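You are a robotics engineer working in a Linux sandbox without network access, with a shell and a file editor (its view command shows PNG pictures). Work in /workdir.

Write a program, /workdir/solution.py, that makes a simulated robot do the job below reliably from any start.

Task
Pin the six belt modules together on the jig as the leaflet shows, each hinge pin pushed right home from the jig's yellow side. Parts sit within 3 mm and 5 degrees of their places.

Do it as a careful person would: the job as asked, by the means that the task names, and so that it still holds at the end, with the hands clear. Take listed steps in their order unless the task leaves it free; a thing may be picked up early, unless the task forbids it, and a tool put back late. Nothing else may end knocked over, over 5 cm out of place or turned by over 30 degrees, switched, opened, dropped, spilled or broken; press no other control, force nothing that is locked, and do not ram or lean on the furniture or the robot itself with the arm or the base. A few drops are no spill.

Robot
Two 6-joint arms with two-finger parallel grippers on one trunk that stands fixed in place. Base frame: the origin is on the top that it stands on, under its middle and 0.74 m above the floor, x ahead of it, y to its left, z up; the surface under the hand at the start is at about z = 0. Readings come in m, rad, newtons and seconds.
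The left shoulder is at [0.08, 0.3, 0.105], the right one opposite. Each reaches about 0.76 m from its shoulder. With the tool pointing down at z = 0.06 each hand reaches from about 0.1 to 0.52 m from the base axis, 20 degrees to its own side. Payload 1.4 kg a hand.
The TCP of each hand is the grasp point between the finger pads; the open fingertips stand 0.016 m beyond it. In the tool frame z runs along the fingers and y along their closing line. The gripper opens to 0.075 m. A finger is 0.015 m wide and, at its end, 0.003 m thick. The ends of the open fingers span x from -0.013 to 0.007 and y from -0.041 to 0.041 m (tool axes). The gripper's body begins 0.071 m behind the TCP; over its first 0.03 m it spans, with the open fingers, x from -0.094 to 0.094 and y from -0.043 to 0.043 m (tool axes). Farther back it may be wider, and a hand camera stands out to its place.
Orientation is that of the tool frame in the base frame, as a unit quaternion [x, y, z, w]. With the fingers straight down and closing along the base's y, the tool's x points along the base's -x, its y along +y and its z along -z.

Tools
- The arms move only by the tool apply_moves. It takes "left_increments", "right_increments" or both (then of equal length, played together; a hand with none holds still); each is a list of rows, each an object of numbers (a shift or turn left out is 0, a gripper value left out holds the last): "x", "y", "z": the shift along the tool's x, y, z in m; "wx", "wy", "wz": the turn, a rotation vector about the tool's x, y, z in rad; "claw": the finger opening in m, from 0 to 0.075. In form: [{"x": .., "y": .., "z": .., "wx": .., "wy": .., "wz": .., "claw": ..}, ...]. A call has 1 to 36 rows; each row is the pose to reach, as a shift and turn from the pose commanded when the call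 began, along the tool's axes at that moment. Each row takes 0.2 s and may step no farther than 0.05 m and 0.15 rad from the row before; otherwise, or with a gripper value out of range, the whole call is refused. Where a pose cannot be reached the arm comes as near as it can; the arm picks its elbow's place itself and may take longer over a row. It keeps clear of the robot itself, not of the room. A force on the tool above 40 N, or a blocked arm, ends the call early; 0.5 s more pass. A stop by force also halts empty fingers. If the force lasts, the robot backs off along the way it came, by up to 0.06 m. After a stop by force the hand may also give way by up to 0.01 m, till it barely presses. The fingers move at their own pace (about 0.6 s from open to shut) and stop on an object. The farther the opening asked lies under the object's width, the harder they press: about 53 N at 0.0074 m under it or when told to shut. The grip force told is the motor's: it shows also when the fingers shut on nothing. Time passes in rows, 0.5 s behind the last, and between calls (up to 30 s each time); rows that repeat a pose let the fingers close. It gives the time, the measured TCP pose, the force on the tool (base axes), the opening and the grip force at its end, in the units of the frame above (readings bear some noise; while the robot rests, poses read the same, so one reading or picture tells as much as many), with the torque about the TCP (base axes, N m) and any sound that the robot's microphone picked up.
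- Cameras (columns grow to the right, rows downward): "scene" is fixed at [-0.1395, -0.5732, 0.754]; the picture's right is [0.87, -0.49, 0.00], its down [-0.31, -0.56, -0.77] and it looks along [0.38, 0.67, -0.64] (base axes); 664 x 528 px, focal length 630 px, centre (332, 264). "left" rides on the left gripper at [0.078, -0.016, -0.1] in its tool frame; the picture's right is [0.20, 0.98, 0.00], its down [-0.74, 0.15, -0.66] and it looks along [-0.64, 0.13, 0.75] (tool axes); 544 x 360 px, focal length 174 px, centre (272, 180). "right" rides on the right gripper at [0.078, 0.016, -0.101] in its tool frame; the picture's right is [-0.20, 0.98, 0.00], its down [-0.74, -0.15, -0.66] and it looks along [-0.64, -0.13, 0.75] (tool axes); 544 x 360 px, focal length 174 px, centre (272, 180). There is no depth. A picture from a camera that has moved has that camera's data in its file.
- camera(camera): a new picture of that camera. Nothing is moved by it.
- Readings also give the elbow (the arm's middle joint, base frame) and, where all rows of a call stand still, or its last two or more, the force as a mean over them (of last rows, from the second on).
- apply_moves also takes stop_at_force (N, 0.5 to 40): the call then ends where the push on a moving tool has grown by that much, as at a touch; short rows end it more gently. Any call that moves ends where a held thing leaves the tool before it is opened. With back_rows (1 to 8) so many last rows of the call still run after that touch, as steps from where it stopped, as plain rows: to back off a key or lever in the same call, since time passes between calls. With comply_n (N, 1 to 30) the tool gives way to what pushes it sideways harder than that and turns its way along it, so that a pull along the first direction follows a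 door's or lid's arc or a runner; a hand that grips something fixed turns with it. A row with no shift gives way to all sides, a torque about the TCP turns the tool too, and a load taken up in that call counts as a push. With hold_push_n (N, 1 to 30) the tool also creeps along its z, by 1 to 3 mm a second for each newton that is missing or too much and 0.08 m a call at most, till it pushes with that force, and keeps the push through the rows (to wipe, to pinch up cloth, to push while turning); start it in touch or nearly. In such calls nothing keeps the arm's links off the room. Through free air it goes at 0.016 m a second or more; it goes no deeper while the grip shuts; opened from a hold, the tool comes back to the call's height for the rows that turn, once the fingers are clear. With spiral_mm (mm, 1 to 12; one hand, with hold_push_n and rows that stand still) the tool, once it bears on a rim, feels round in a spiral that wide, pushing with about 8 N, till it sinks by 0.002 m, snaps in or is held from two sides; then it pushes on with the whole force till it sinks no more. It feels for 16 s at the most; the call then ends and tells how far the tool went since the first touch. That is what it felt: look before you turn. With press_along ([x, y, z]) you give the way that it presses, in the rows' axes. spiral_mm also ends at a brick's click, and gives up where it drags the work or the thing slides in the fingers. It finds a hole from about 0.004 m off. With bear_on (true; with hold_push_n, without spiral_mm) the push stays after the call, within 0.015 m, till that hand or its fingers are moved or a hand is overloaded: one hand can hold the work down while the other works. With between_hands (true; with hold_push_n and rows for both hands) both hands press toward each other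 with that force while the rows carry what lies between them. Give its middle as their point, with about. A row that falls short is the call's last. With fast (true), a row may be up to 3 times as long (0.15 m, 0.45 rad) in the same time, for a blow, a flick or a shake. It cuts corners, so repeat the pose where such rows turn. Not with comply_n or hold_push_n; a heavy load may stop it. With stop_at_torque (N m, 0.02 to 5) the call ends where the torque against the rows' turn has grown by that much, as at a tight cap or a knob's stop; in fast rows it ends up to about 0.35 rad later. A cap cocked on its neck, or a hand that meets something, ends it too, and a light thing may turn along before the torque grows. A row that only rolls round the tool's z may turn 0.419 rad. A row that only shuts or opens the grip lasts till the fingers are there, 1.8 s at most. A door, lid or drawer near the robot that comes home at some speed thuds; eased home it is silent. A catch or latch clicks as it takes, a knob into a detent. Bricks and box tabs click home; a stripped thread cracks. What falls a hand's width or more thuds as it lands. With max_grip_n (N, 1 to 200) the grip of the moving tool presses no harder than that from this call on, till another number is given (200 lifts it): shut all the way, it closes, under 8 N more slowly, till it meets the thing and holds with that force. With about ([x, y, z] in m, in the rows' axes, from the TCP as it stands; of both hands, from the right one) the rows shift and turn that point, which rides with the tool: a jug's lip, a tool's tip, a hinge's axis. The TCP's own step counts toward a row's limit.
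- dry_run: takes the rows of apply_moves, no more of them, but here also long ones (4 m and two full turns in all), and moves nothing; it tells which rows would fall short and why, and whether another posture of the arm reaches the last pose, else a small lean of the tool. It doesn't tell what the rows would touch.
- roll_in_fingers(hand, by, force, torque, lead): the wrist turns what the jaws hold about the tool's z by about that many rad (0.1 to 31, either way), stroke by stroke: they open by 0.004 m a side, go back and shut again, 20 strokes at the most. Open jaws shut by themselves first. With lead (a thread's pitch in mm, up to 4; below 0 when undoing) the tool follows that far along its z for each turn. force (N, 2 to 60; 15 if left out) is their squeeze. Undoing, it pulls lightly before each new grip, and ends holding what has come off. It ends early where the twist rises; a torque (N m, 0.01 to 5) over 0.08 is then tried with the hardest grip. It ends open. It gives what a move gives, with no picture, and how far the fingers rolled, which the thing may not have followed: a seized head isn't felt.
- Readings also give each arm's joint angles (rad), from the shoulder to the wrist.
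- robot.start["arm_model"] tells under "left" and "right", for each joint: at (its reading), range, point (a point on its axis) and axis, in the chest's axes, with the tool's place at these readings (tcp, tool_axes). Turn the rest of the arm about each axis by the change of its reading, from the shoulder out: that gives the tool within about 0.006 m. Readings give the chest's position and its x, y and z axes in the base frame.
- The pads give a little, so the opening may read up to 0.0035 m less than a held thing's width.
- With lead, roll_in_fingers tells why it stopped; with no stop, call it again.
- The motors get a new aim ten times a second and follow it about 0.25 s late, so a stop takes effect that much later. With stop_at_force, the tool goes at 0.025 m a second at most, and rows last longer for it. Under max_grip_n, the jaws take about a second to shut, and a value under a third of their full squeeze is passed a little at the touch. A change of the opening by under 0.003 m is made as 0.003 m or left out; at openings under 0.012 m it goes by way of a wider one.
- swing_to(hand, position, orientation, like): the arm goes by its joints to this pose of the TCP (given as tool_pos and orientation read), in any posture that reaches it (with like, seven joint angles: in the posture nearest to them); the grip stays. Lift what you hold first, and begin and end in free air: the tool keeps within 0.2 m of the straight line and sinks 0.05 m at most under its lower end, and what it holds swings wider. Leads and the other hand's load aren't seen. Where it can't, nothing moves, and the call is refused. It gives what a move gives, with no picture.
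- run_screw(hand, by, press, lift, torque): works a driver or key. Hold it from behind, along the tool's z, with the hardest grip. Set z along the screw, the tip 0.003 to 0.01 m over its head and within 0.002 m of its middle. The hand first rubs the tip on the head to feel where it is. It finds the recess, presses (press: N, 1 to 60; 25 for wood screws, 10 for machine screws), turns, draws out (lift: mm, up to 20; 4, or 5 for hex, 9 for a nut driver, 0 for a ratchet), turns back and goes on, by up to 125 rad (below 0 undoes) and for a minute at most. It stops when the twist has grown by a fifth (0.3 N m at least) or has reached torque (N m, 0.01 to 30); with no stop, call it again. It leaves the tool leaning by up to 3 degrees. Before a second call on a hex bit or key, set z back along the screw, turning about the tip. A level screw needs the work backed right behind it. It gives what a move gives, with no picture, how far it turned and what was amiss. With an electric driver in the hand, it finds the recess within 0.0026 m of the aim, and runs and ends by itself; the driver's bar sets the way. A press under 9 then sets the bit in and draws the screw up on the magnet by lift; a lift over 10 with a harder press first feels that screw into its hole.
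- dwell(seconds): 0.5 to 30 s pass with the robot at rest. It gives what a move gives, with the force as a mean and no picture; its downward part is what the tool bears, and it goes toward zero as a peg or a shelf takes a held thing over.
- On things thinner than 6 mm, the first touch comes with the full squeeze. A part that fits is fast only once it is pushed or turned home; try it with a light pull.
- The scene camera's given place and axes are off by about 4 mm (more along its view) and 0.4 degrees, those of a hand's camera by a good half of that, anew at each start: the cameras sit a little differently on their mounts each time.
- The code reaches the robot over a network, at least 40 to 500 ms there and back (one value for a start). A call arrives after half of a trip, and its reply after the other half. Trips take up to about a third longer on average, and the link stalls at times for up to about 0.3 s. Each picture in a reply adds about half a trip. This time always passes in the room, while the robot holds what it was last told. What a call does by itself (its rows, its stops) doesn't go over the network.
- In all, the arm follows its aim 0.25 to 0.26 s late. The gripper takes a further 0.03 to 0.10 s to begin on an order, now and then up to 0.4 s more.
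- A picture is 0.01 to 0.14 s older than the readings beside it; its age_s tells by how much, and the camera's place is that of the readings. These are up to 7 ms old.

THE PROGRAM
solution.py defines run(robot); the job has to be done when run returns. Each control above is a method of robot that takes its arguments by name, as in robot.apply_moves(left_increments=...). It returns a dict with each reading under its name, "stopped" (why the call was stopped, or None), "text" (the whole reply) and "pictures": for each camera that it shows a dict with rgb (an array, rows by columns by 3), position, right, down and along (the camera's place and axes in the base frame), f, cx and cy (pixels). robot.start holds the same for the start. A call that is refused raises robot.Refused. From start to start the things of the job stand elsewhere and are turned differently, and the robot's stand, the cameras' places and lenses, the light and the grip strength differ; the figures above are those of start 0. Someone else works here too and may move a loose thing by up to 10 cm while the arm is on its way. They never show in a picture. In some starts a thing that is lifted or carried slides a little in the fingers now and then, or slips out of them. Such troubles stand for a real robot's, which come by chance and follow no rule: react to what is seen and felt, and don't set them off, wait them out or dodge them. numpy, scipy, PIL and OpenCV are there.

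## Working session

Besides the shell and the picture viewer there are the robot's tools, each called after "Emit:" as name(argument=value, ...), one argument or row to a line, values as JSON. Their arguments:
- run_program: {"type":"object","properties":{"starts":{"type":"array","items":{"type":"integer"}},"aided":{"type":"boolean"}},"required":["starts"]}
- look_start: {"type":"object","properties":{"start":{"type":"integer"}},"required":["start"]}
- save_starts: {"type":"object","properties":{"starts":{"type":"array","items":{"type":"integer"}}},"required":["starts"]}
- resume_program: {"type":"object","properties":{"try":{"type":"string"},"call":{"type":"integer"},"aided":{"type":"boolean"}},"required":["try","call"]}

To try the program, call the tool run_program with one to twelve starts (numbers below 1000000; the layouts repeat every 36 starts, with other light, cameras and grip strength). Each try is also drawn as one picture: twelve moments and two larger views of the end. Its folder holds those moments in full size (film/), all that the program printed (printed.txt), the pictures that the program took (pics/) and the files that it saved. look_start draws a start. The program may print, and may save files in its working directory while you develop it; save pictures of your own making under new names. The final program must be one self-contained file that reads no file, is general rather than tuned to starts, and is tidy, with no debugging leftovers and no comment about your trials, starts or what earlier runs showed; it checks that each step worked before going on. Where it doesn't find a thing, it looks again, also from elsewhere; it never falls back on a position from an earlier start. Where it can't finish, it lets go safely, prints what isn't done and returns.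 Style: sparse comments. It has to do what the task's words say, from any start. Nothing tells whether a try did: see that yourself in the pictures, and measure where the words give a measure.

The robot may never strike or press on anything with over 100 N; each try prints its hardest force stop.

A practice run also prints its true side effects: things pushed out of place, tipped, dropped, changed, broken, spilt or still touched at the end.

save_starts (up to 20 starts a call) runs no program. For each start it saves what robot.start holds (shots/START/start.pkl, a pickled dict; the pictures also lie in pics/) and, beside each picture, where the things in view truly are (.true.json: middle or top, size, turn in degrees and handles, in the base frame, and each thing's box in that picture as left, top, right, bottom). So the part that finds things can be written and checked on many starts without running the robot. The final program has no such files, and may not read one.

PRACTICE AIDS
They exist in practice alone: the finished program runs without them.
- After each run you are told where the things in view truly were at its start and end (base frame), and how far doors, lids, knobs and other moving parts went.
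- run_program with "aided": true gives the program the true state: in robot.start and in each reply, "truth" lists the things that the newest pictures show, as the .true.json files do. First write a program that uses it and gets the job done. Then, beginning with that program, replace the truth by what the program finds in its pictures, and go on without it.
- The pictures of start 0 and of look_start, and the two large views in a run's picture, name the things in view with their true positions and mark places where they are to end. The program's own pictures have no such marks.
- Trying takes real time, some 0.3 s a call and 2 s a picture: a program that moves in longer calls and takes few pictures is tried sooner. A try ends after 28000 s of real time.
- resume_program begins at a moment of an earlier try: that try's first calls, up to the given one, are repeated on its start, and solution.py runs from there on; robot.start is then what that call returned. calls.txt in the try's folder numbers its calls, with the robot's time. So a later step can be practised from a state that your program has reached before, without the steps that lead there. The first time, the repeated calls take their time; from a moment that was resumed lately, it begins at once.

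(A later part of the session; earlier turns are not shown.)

View /workdir/runs/051_start1057/film.png

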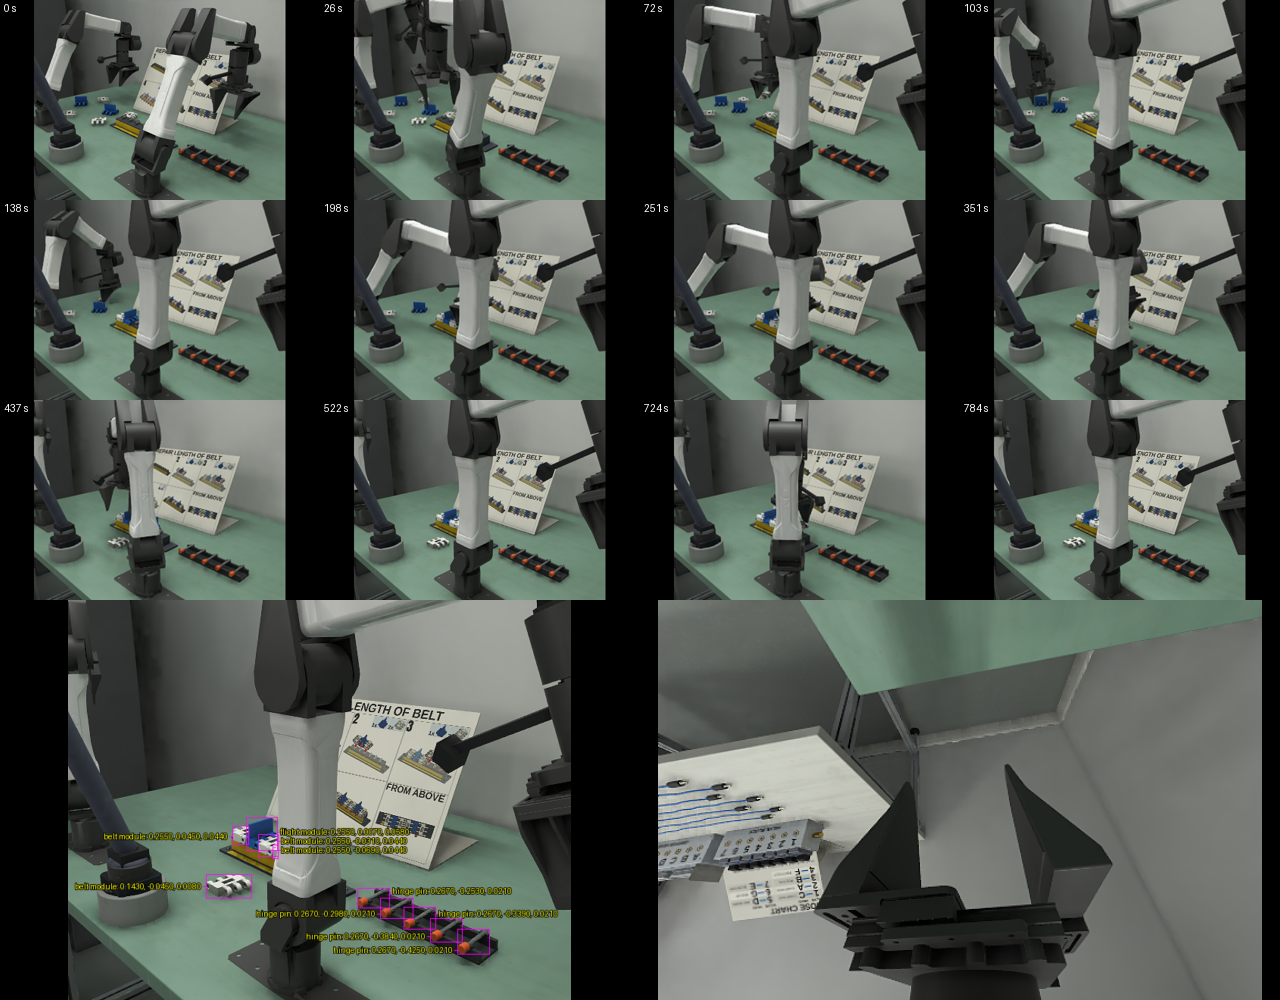

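```bash
cd /workdir && ls runs/051_start1057 runs/051_start1057/pics | head -30; ls runs/051_start1057/pics | wc -l; cat tmp/m.py tmp/m2.py; sed -n 1,400p runs/051_start1057/calls.txt | cut -c1-160 | awk 'NR>90 && NR<200'
```

```text
runs/051_start1057:
calls.txt
film
film.png
pics
printed.txt
solution.py

runs/051_start1057/pics:
000_left.json
000_left.png
000_right.json
000_right.png
000_scene.json
000_scene.png
007_left.json
007_left.png
009_left.json
009_left.png
012_left.json
012_left.png
016_right.json
016_right.png
018_right.json
018_right.png
021_right.json
021_right.png
023_scene.json
023_scene.png
028_left.json
274
import sys, cv2, numpy as np, glob
d=sys.argv[1]; T=[]
for n in sys.argv[2:]:
    f=glob.glob(f'/workdir/runs/{d}/pics/{int(n):03d}_*.png')[0]; im=cv2.resize(cv2.imread(f),(544,360)); cv2.putText(im,n,(3,18),0,.6,(0,0,255),2); T.append(im)
while len(T)%3: T.append(T[0]*0)
cv2.imwrite('/workdir/tmp/a.png',np.vstack([np.hstack(T[i:i+3]) for i in range(0,len(T),3)]))
import sys, cv2, numpy as np, glob
d=sys.argv[1]; T=[]
for n in sys.argv[2:]:
    f=glob.glob(f'/workdir/runs/{d}/pics/{int(n):03d}_*.png')[0]; im=cv2.imread(f); h,w=im.shape[:2]
    im=cv2.resize(im[60:230,w//2-110:w//2+110],None,fx=2.4,fy=2.4,interpolation=cv2.INTER_CUBIC); cv2.putText(im,n,(3,18),0,.6,(0,0,255),2); T.append(im)
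while len(T)%3: T.append(T[0]*0)
cv2.imwrite('/workdir/tmp/a.png',np.vstack([np.hstack(T[i:i+3]) for i in range(0,len(T),3)]))
91 188.3 s camera
92 192.2 s apply_moves
93 192.3 s camera
94 196.2 s apply_moves
95 196.3 s camera
96 198.1 s apply_moves
97 199.3 s apply_moves
98 200.8 s apply_moves
99 202.8 s apply_moves
100 202.9 s camera
101 209.4 s apply_moves
102 209.5 s camera
103 213.5 s apply_moves
104 213.6 s camera
105 215.0 s apply_moves
106 216.6 s apply_moves
107 218.7 s apply_moves
108 218.8 s camera
109 224.9 s apply_moves
110 225.0 s camera
111 229.7 s apply_moves
112 229.9 s camera
113 233.5 s apply_moves
114 233.7 s camera
115 237.3 s apply_moves
116 237.4 s camera
117 241.1 s apply_moves
118 241.2 s camera
119 244.8 s apply_moves
120 245.0 s camera
121 248.6 s apply_moves
122 248.7 s camera
123 250.6 s apply_moves
124 252.1 s apply_moves
125 253.5 s apply_moves
126 255.6 s apply_moves
127 255.7 s camera
128 267.2 s apply_moves
129 268.9 s apply_moves
130 272.8 s apply_moves
131 272.9 s camera
132 276.9 s apply_moves
133 277.1 s camera
134 278.4 s apply_moves
135 280.1 s apply_moves
136 282.1 s apply_moves
137 282.3 s camera
138 285.9 s apply_moves
139 288.2 s apply_moves
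140 288.3 s camera
141 291.6 s apply_moves
142 291.7 s camera
143 295.9 s apply_moves
144 296.0 s camera
145 297.6 s apply_moves
146 298.6 s apply_moves
147 299.6 s apply_moves
148 301.3 s apply_moves
149 303.3 s apply_moves
150 303.5 s camera
151 308.6 s apply_moves
152 308.8 s camera
153 313.9 s apply_moves
154 314.0 s camera
155 317.6 s apply_moves
156 317.7 s camera
157 321.7 s apply_moves
158 321.8 s camera
159 323.6 s apply_moves
160 324.6 s apply_moves
161 325.6 s apply_moves
162 326.8 s apply_moves
163 327.0 s camera
164 330.5 s apply_moves
165 330.7 s camera
166 334.2 s apply_moves
167 334.3 s camera
168 336.1 s apply_moves
169 337.1 s apply_moves
170 338.1 s apply_moves
171 339.4 s apply_moves
172 339.5 s camera
173 343.2 s apply_moves
174 343.3 s camera
175 347.1 s apply_moves
176 347.3 s camera
177 351.1 s apply_moves
178 351.2 s camera
179 352.9 s apply_moves
180 354.0 s apply_moves
181 355.0 s apply_moves
182 356.2 s apply_moves
183 356.4 s camera
184 360.5 s apply_moves
185 360.6 s camera
186 364.4 s apply_moves
187 364.5 s camera
188 368.1 s apply_moves
189 368.3 s camera
190 372.1 s apply_moves
191 372.3 s camera
192 375.8 s apply_moves
193 375.9 s camera
194 377.6 s apply_moves
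195 378.7 s apply_moves
196 379.7 s apply_moves
197 380.9 s apply_moves
198 381.1 s camera
199 383.0 s apply_moves
```

```bash
cd /workdir && ls runs/051_start1057/pics/*.png | xargs -n1 basename | tr '\n' ' '; sed -n 60,92p runs/051_start1057/calls.txt; cat runs/051_start1057/printed.txt
```

```text
000_left.png 000_right.png 000_scene.png 007_left.png 009_left.png 012_left.png 016_right.png 018_right.png 021_right.png 023_scene.png 028_left.png 030_left.png 035_left.png 038_left.png 040_left.png 046_left.png 049_left.png 052_left.png 055_left.png 057_left.png 062_left.png 065_left.png 067_left.png 073_left.png 076_left.png 078_left.png 083_left.png 086_left.png 088_left.png 091_left.png 096_left.png 099_left.png 101_left.png 106_left.png 108_left.png 110_left.png 113_left.png 115_left.png 117_left.png 123_left.png 126_left.png 128_left.png 132_left.png 135_left.png 137_left.png 139_left.png 142_left.png 144_left.png 146_left.png 148_left.png 154_left.png 159_left.png 161_left.png 166_left.png 169_left.png 171_left.png 173_left.png 180_left.png 182_left.png 185_left.png 187_left.png 189_left.png 194_left.png 197_left.png 199_left.png 204_left.png 206_left.png 208_left.png 211_left.png 216_left.png 218_left.png 220_left.png 222_left.png 225_left.png 227_left.png 232_left.png 239_left.png 250_right.png 254_right.png 256_right.png 258_right.png 260_right.png 262_right.png 265_right.png 273_right.png 277_left.png 279_left.png 281_left.png 283_left.png 287_right.png 289_right.png 292_right.png 294_right.png 296_scene.png 299_left.png 301_left.png 310_right.png 312_right.png 317_right.png 319_right.png 322_right.png 327_right.png 329_right.png 334_right.png 336_right.png 338_right.png 340_right.png 343_right.png 348_right.png 350_right.png 355_right.png 358_right.png 364_right.png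 367_right.png 369_right.png 371_right.png 377_right.png 379_right.png 382_right.png 384_right.png 386_right.png 388_right.png 390_right.png 392_right.png 397_right.png 399_right.png 401_right.png 404_right.png 409_right.png 411_right.png 416_right.png 418_right.png 423_right.png 426_right.png 428_right.png 430_right.png 433_right.png 60 130.9 s camera
61 134.9 s apply_moves
62 135.0 s camera
63 136.4 s apply_moves
64 138.0 s apply_moves
65 140.1 s apply_moves
66 140.2 s camera
67 146.6 s apply_moves
68 146.7 s camera
69 151.4 s apply_moves
70 151.5 s camera
71 155.1 s apply_moves
72 155.2 s camera
73 157.0 s apply_moves
74 158.2 s apply_moves
75 159.7 s apply_moves
76 161.8 s apply_moves
77 161.9 s camera
78 165.7 s apply_moves
79 165.8 s camera
80 169.9 s apply_moves
81 170.1 s camera
82 171.6 s apply_moves
83 173.3 s apply_moves
84 175.3 s apply_moves
85 175.5 s camera
86 179.4 s apply_moves
87 179.6 s camera
88 184.1 s apply_moves
89 184.3 s camera
90 188.2 s apply_moves
91 188.3 s camera
92 192.2 s apply_moves
Setback while module 2 is not on the jig: something is not where it was.
Setback while module 6 is not on the jig: the left arm fell short: stopped in row 11 (left hand): the held thing left the tool; the commanded pose is now the measured one.
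Setback while module 6 is not on the jig: a module does not go down on its peg.
Setback while module 6 is not on the jig: something is not where it was.
Setback while module 6 is not on the jig: the fingers met something beside a part.
Setback while module 6 is not on the jig: the left arm fell short: stopped in row 2 (left hand): the force on the tool passed its limit at 40 N (the readings are from after the stop); the commanded pose is now the measured one.
Setback while module 6 is not on the jig: a module does not go down on its peg.
Setback while module 6 is not on the jig: something is not where it was.
Setback while module 6 is not on the jig: a module does not go down on its peg.
Not done: module 6 is not on the jig; pin 5 is not home; pin 4 is not home; pin 3 is not home; pin 1 is not home; pin 2 is not home
```

```bash
cd /workdir && python tmp/m.py 051_start1057 106 108 110 113 115 117 123 126 128 132 135 137
```

```text
(no output)
```

View /workdir/tmp/a.png

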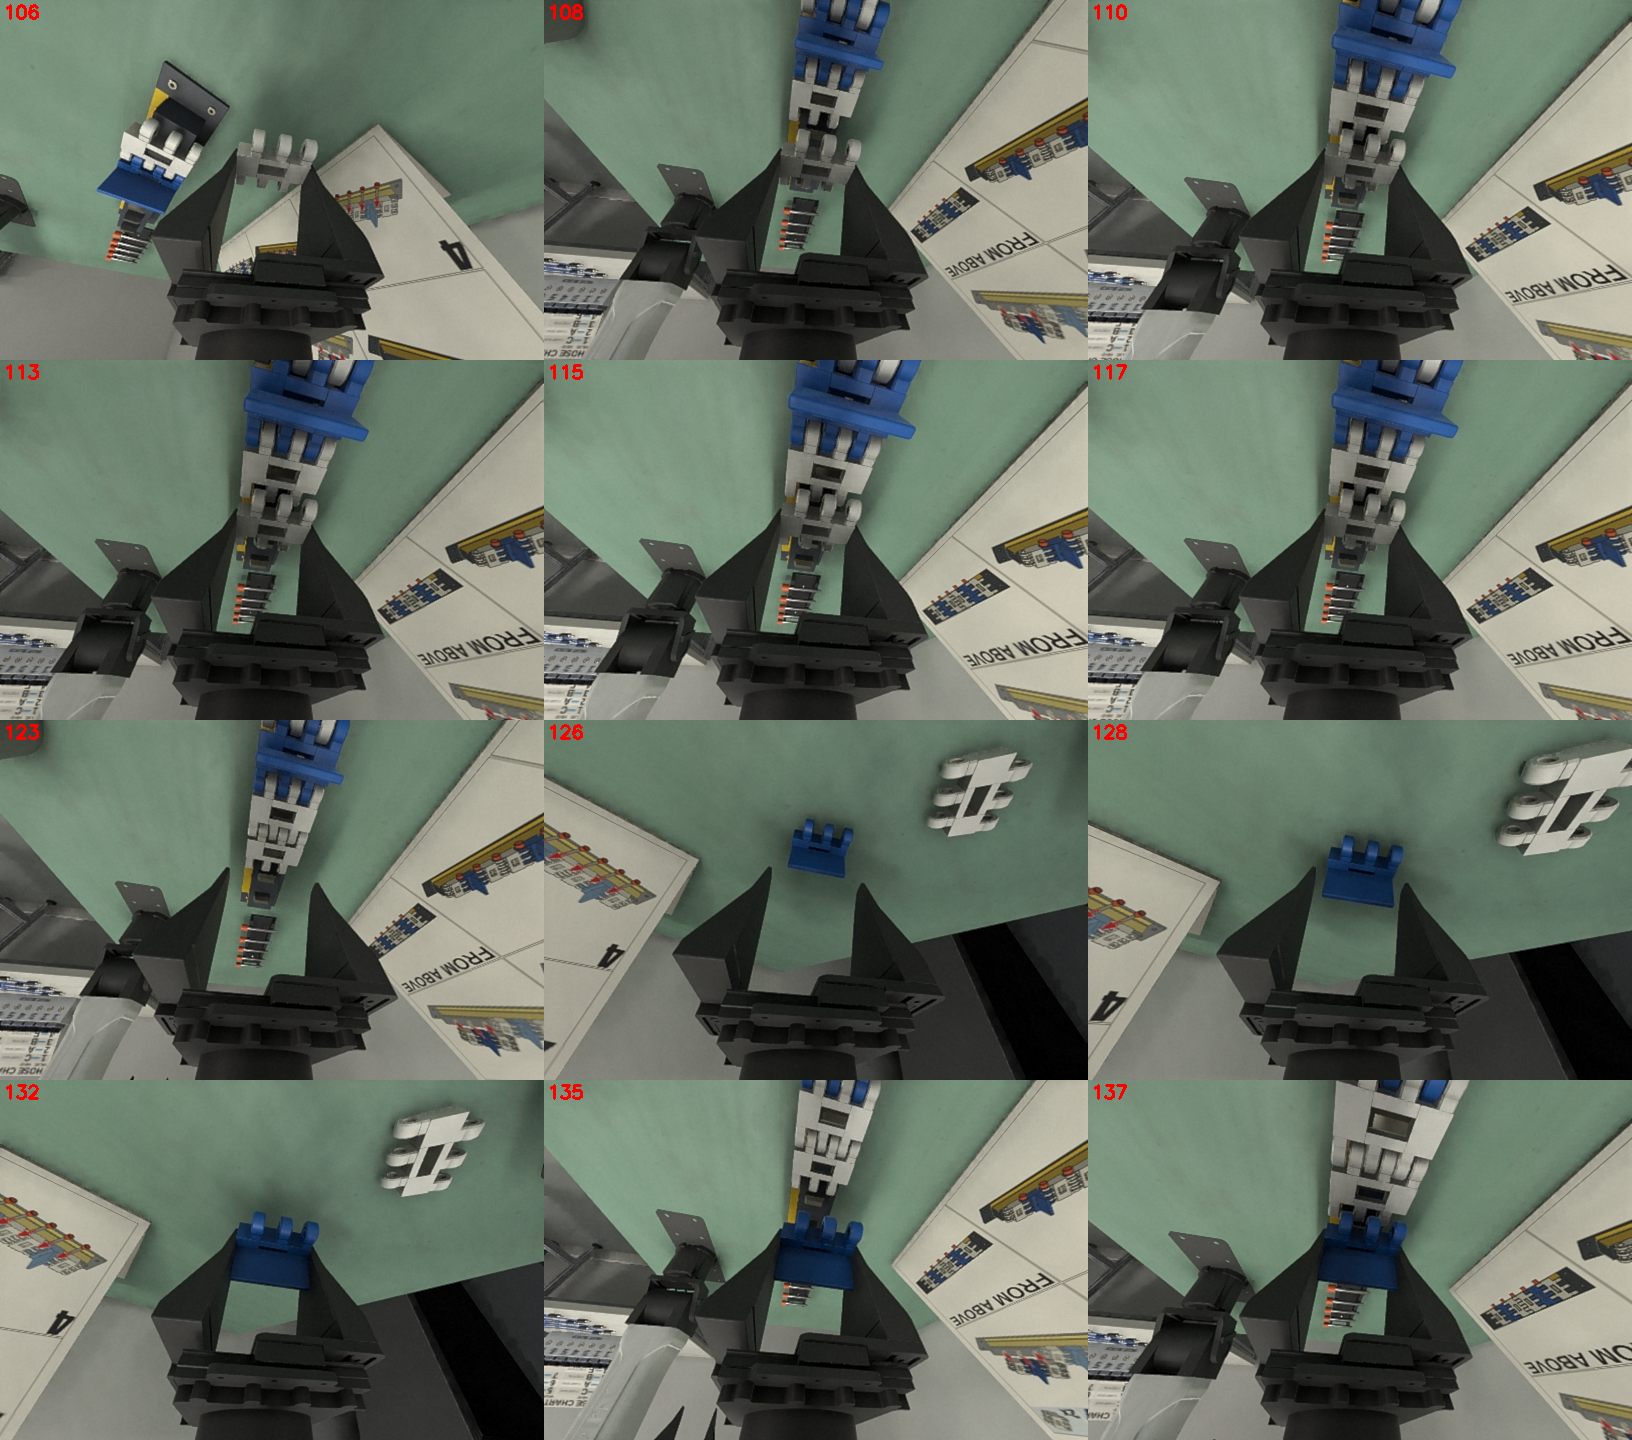

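```bash
cd /workdir && python tmp/m.py 051_start1057 139 142 144 146 148 154 159 161 166 169 171 173 180 182 185
```

```text
(no output)
```

View /workdir/tmp/a.png

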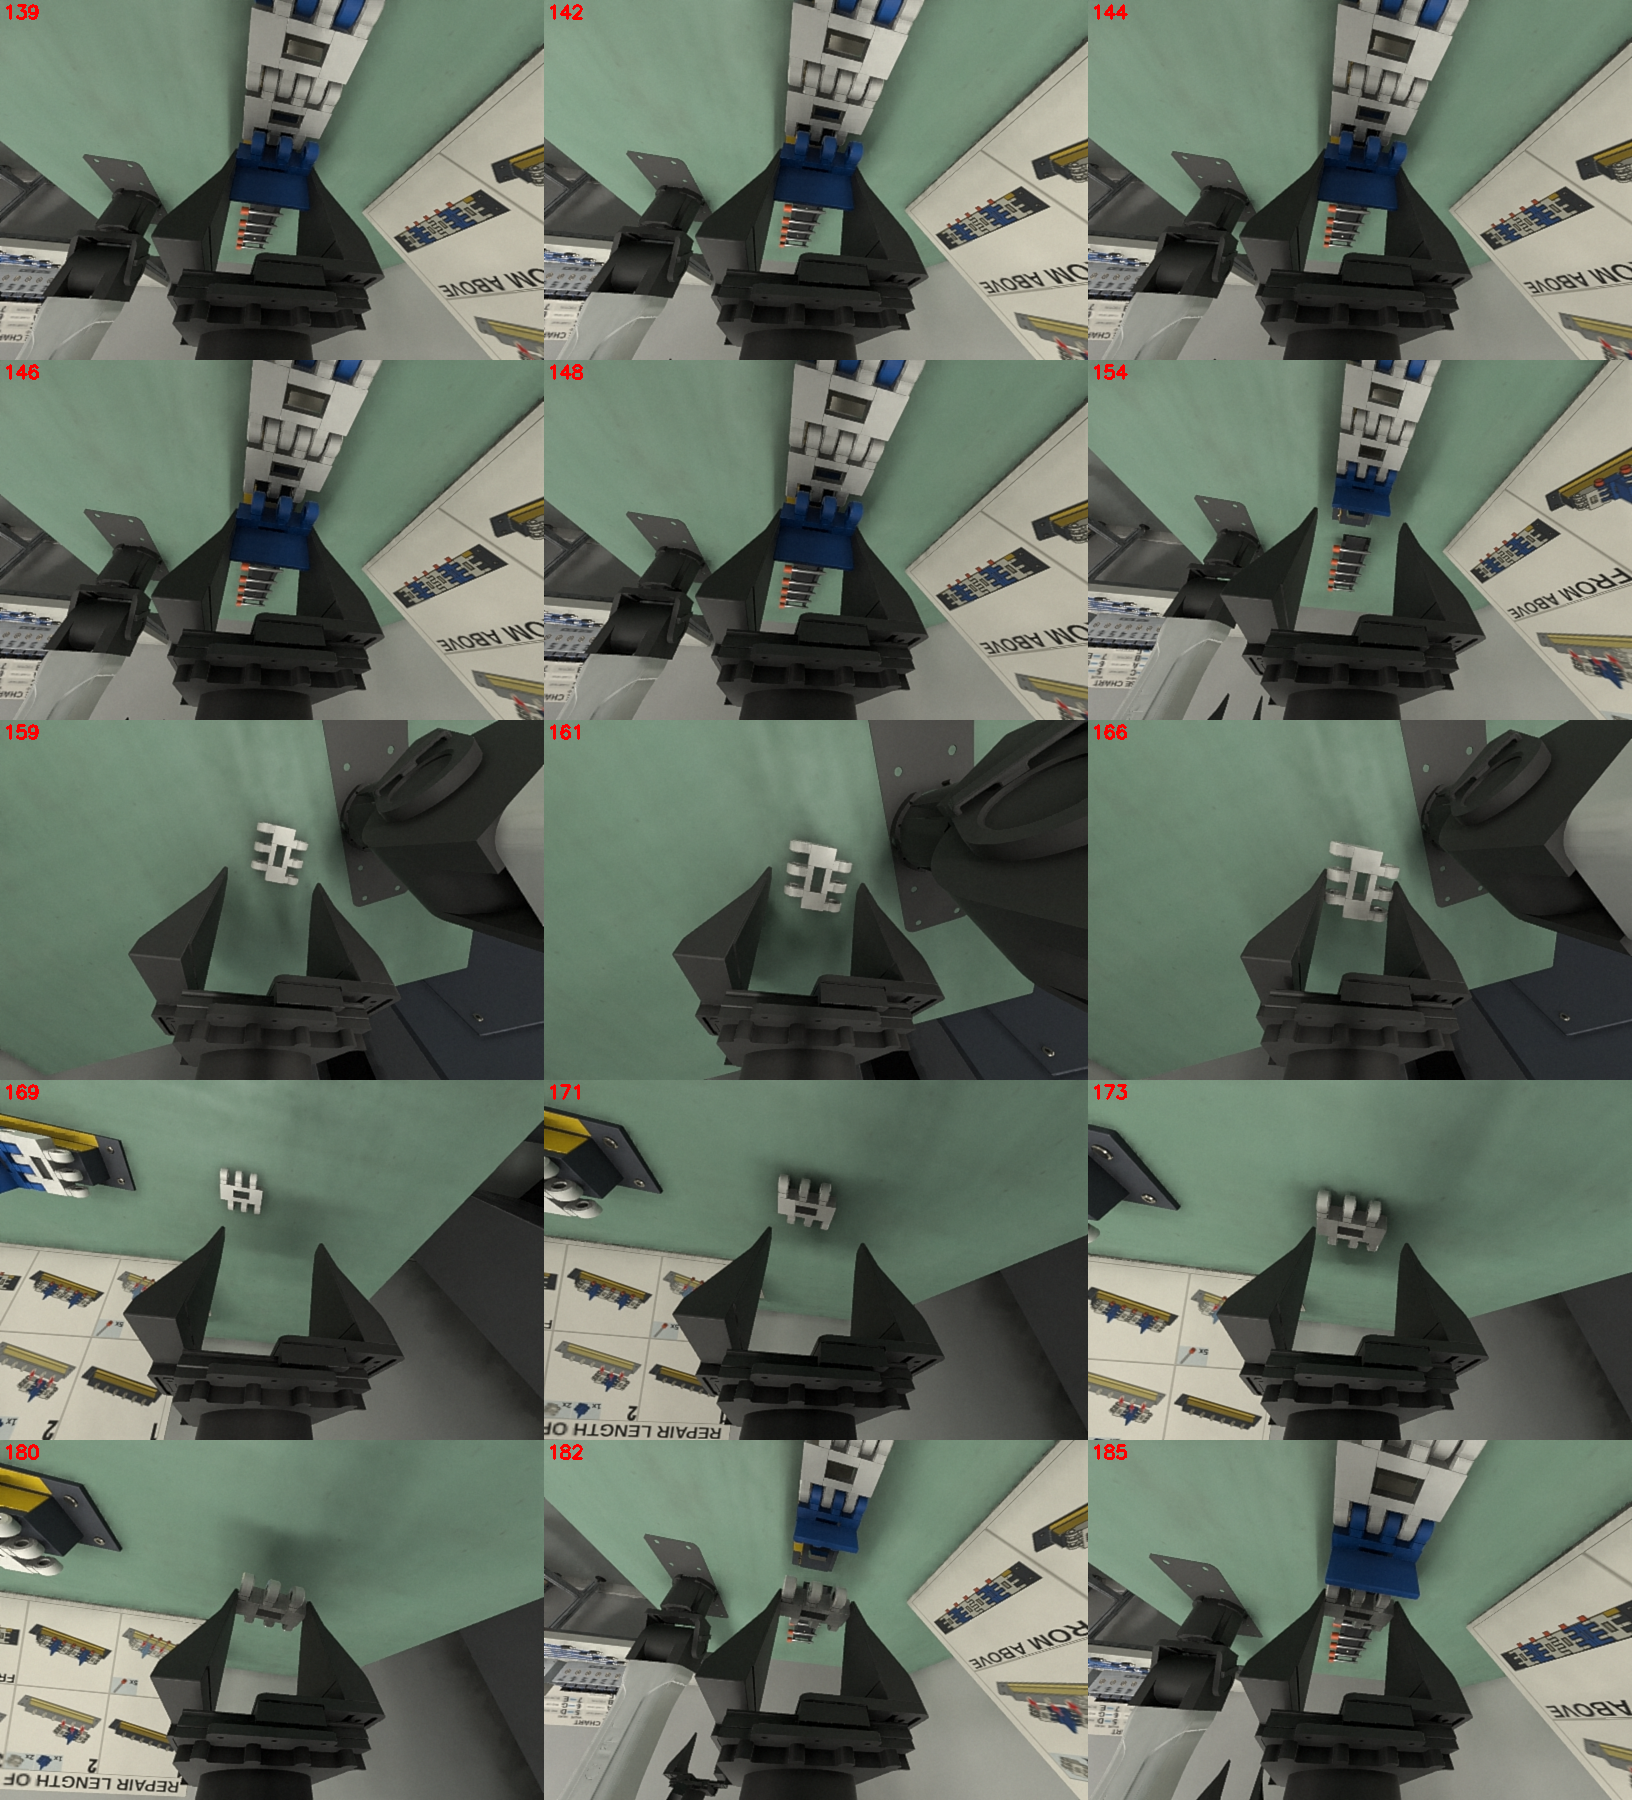

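```bash
cd /workdir && python tmp/m2.py 051_start1057 154 182 185 187 189 194 197 199 204 211 227 232
```

```text
(no output)
```

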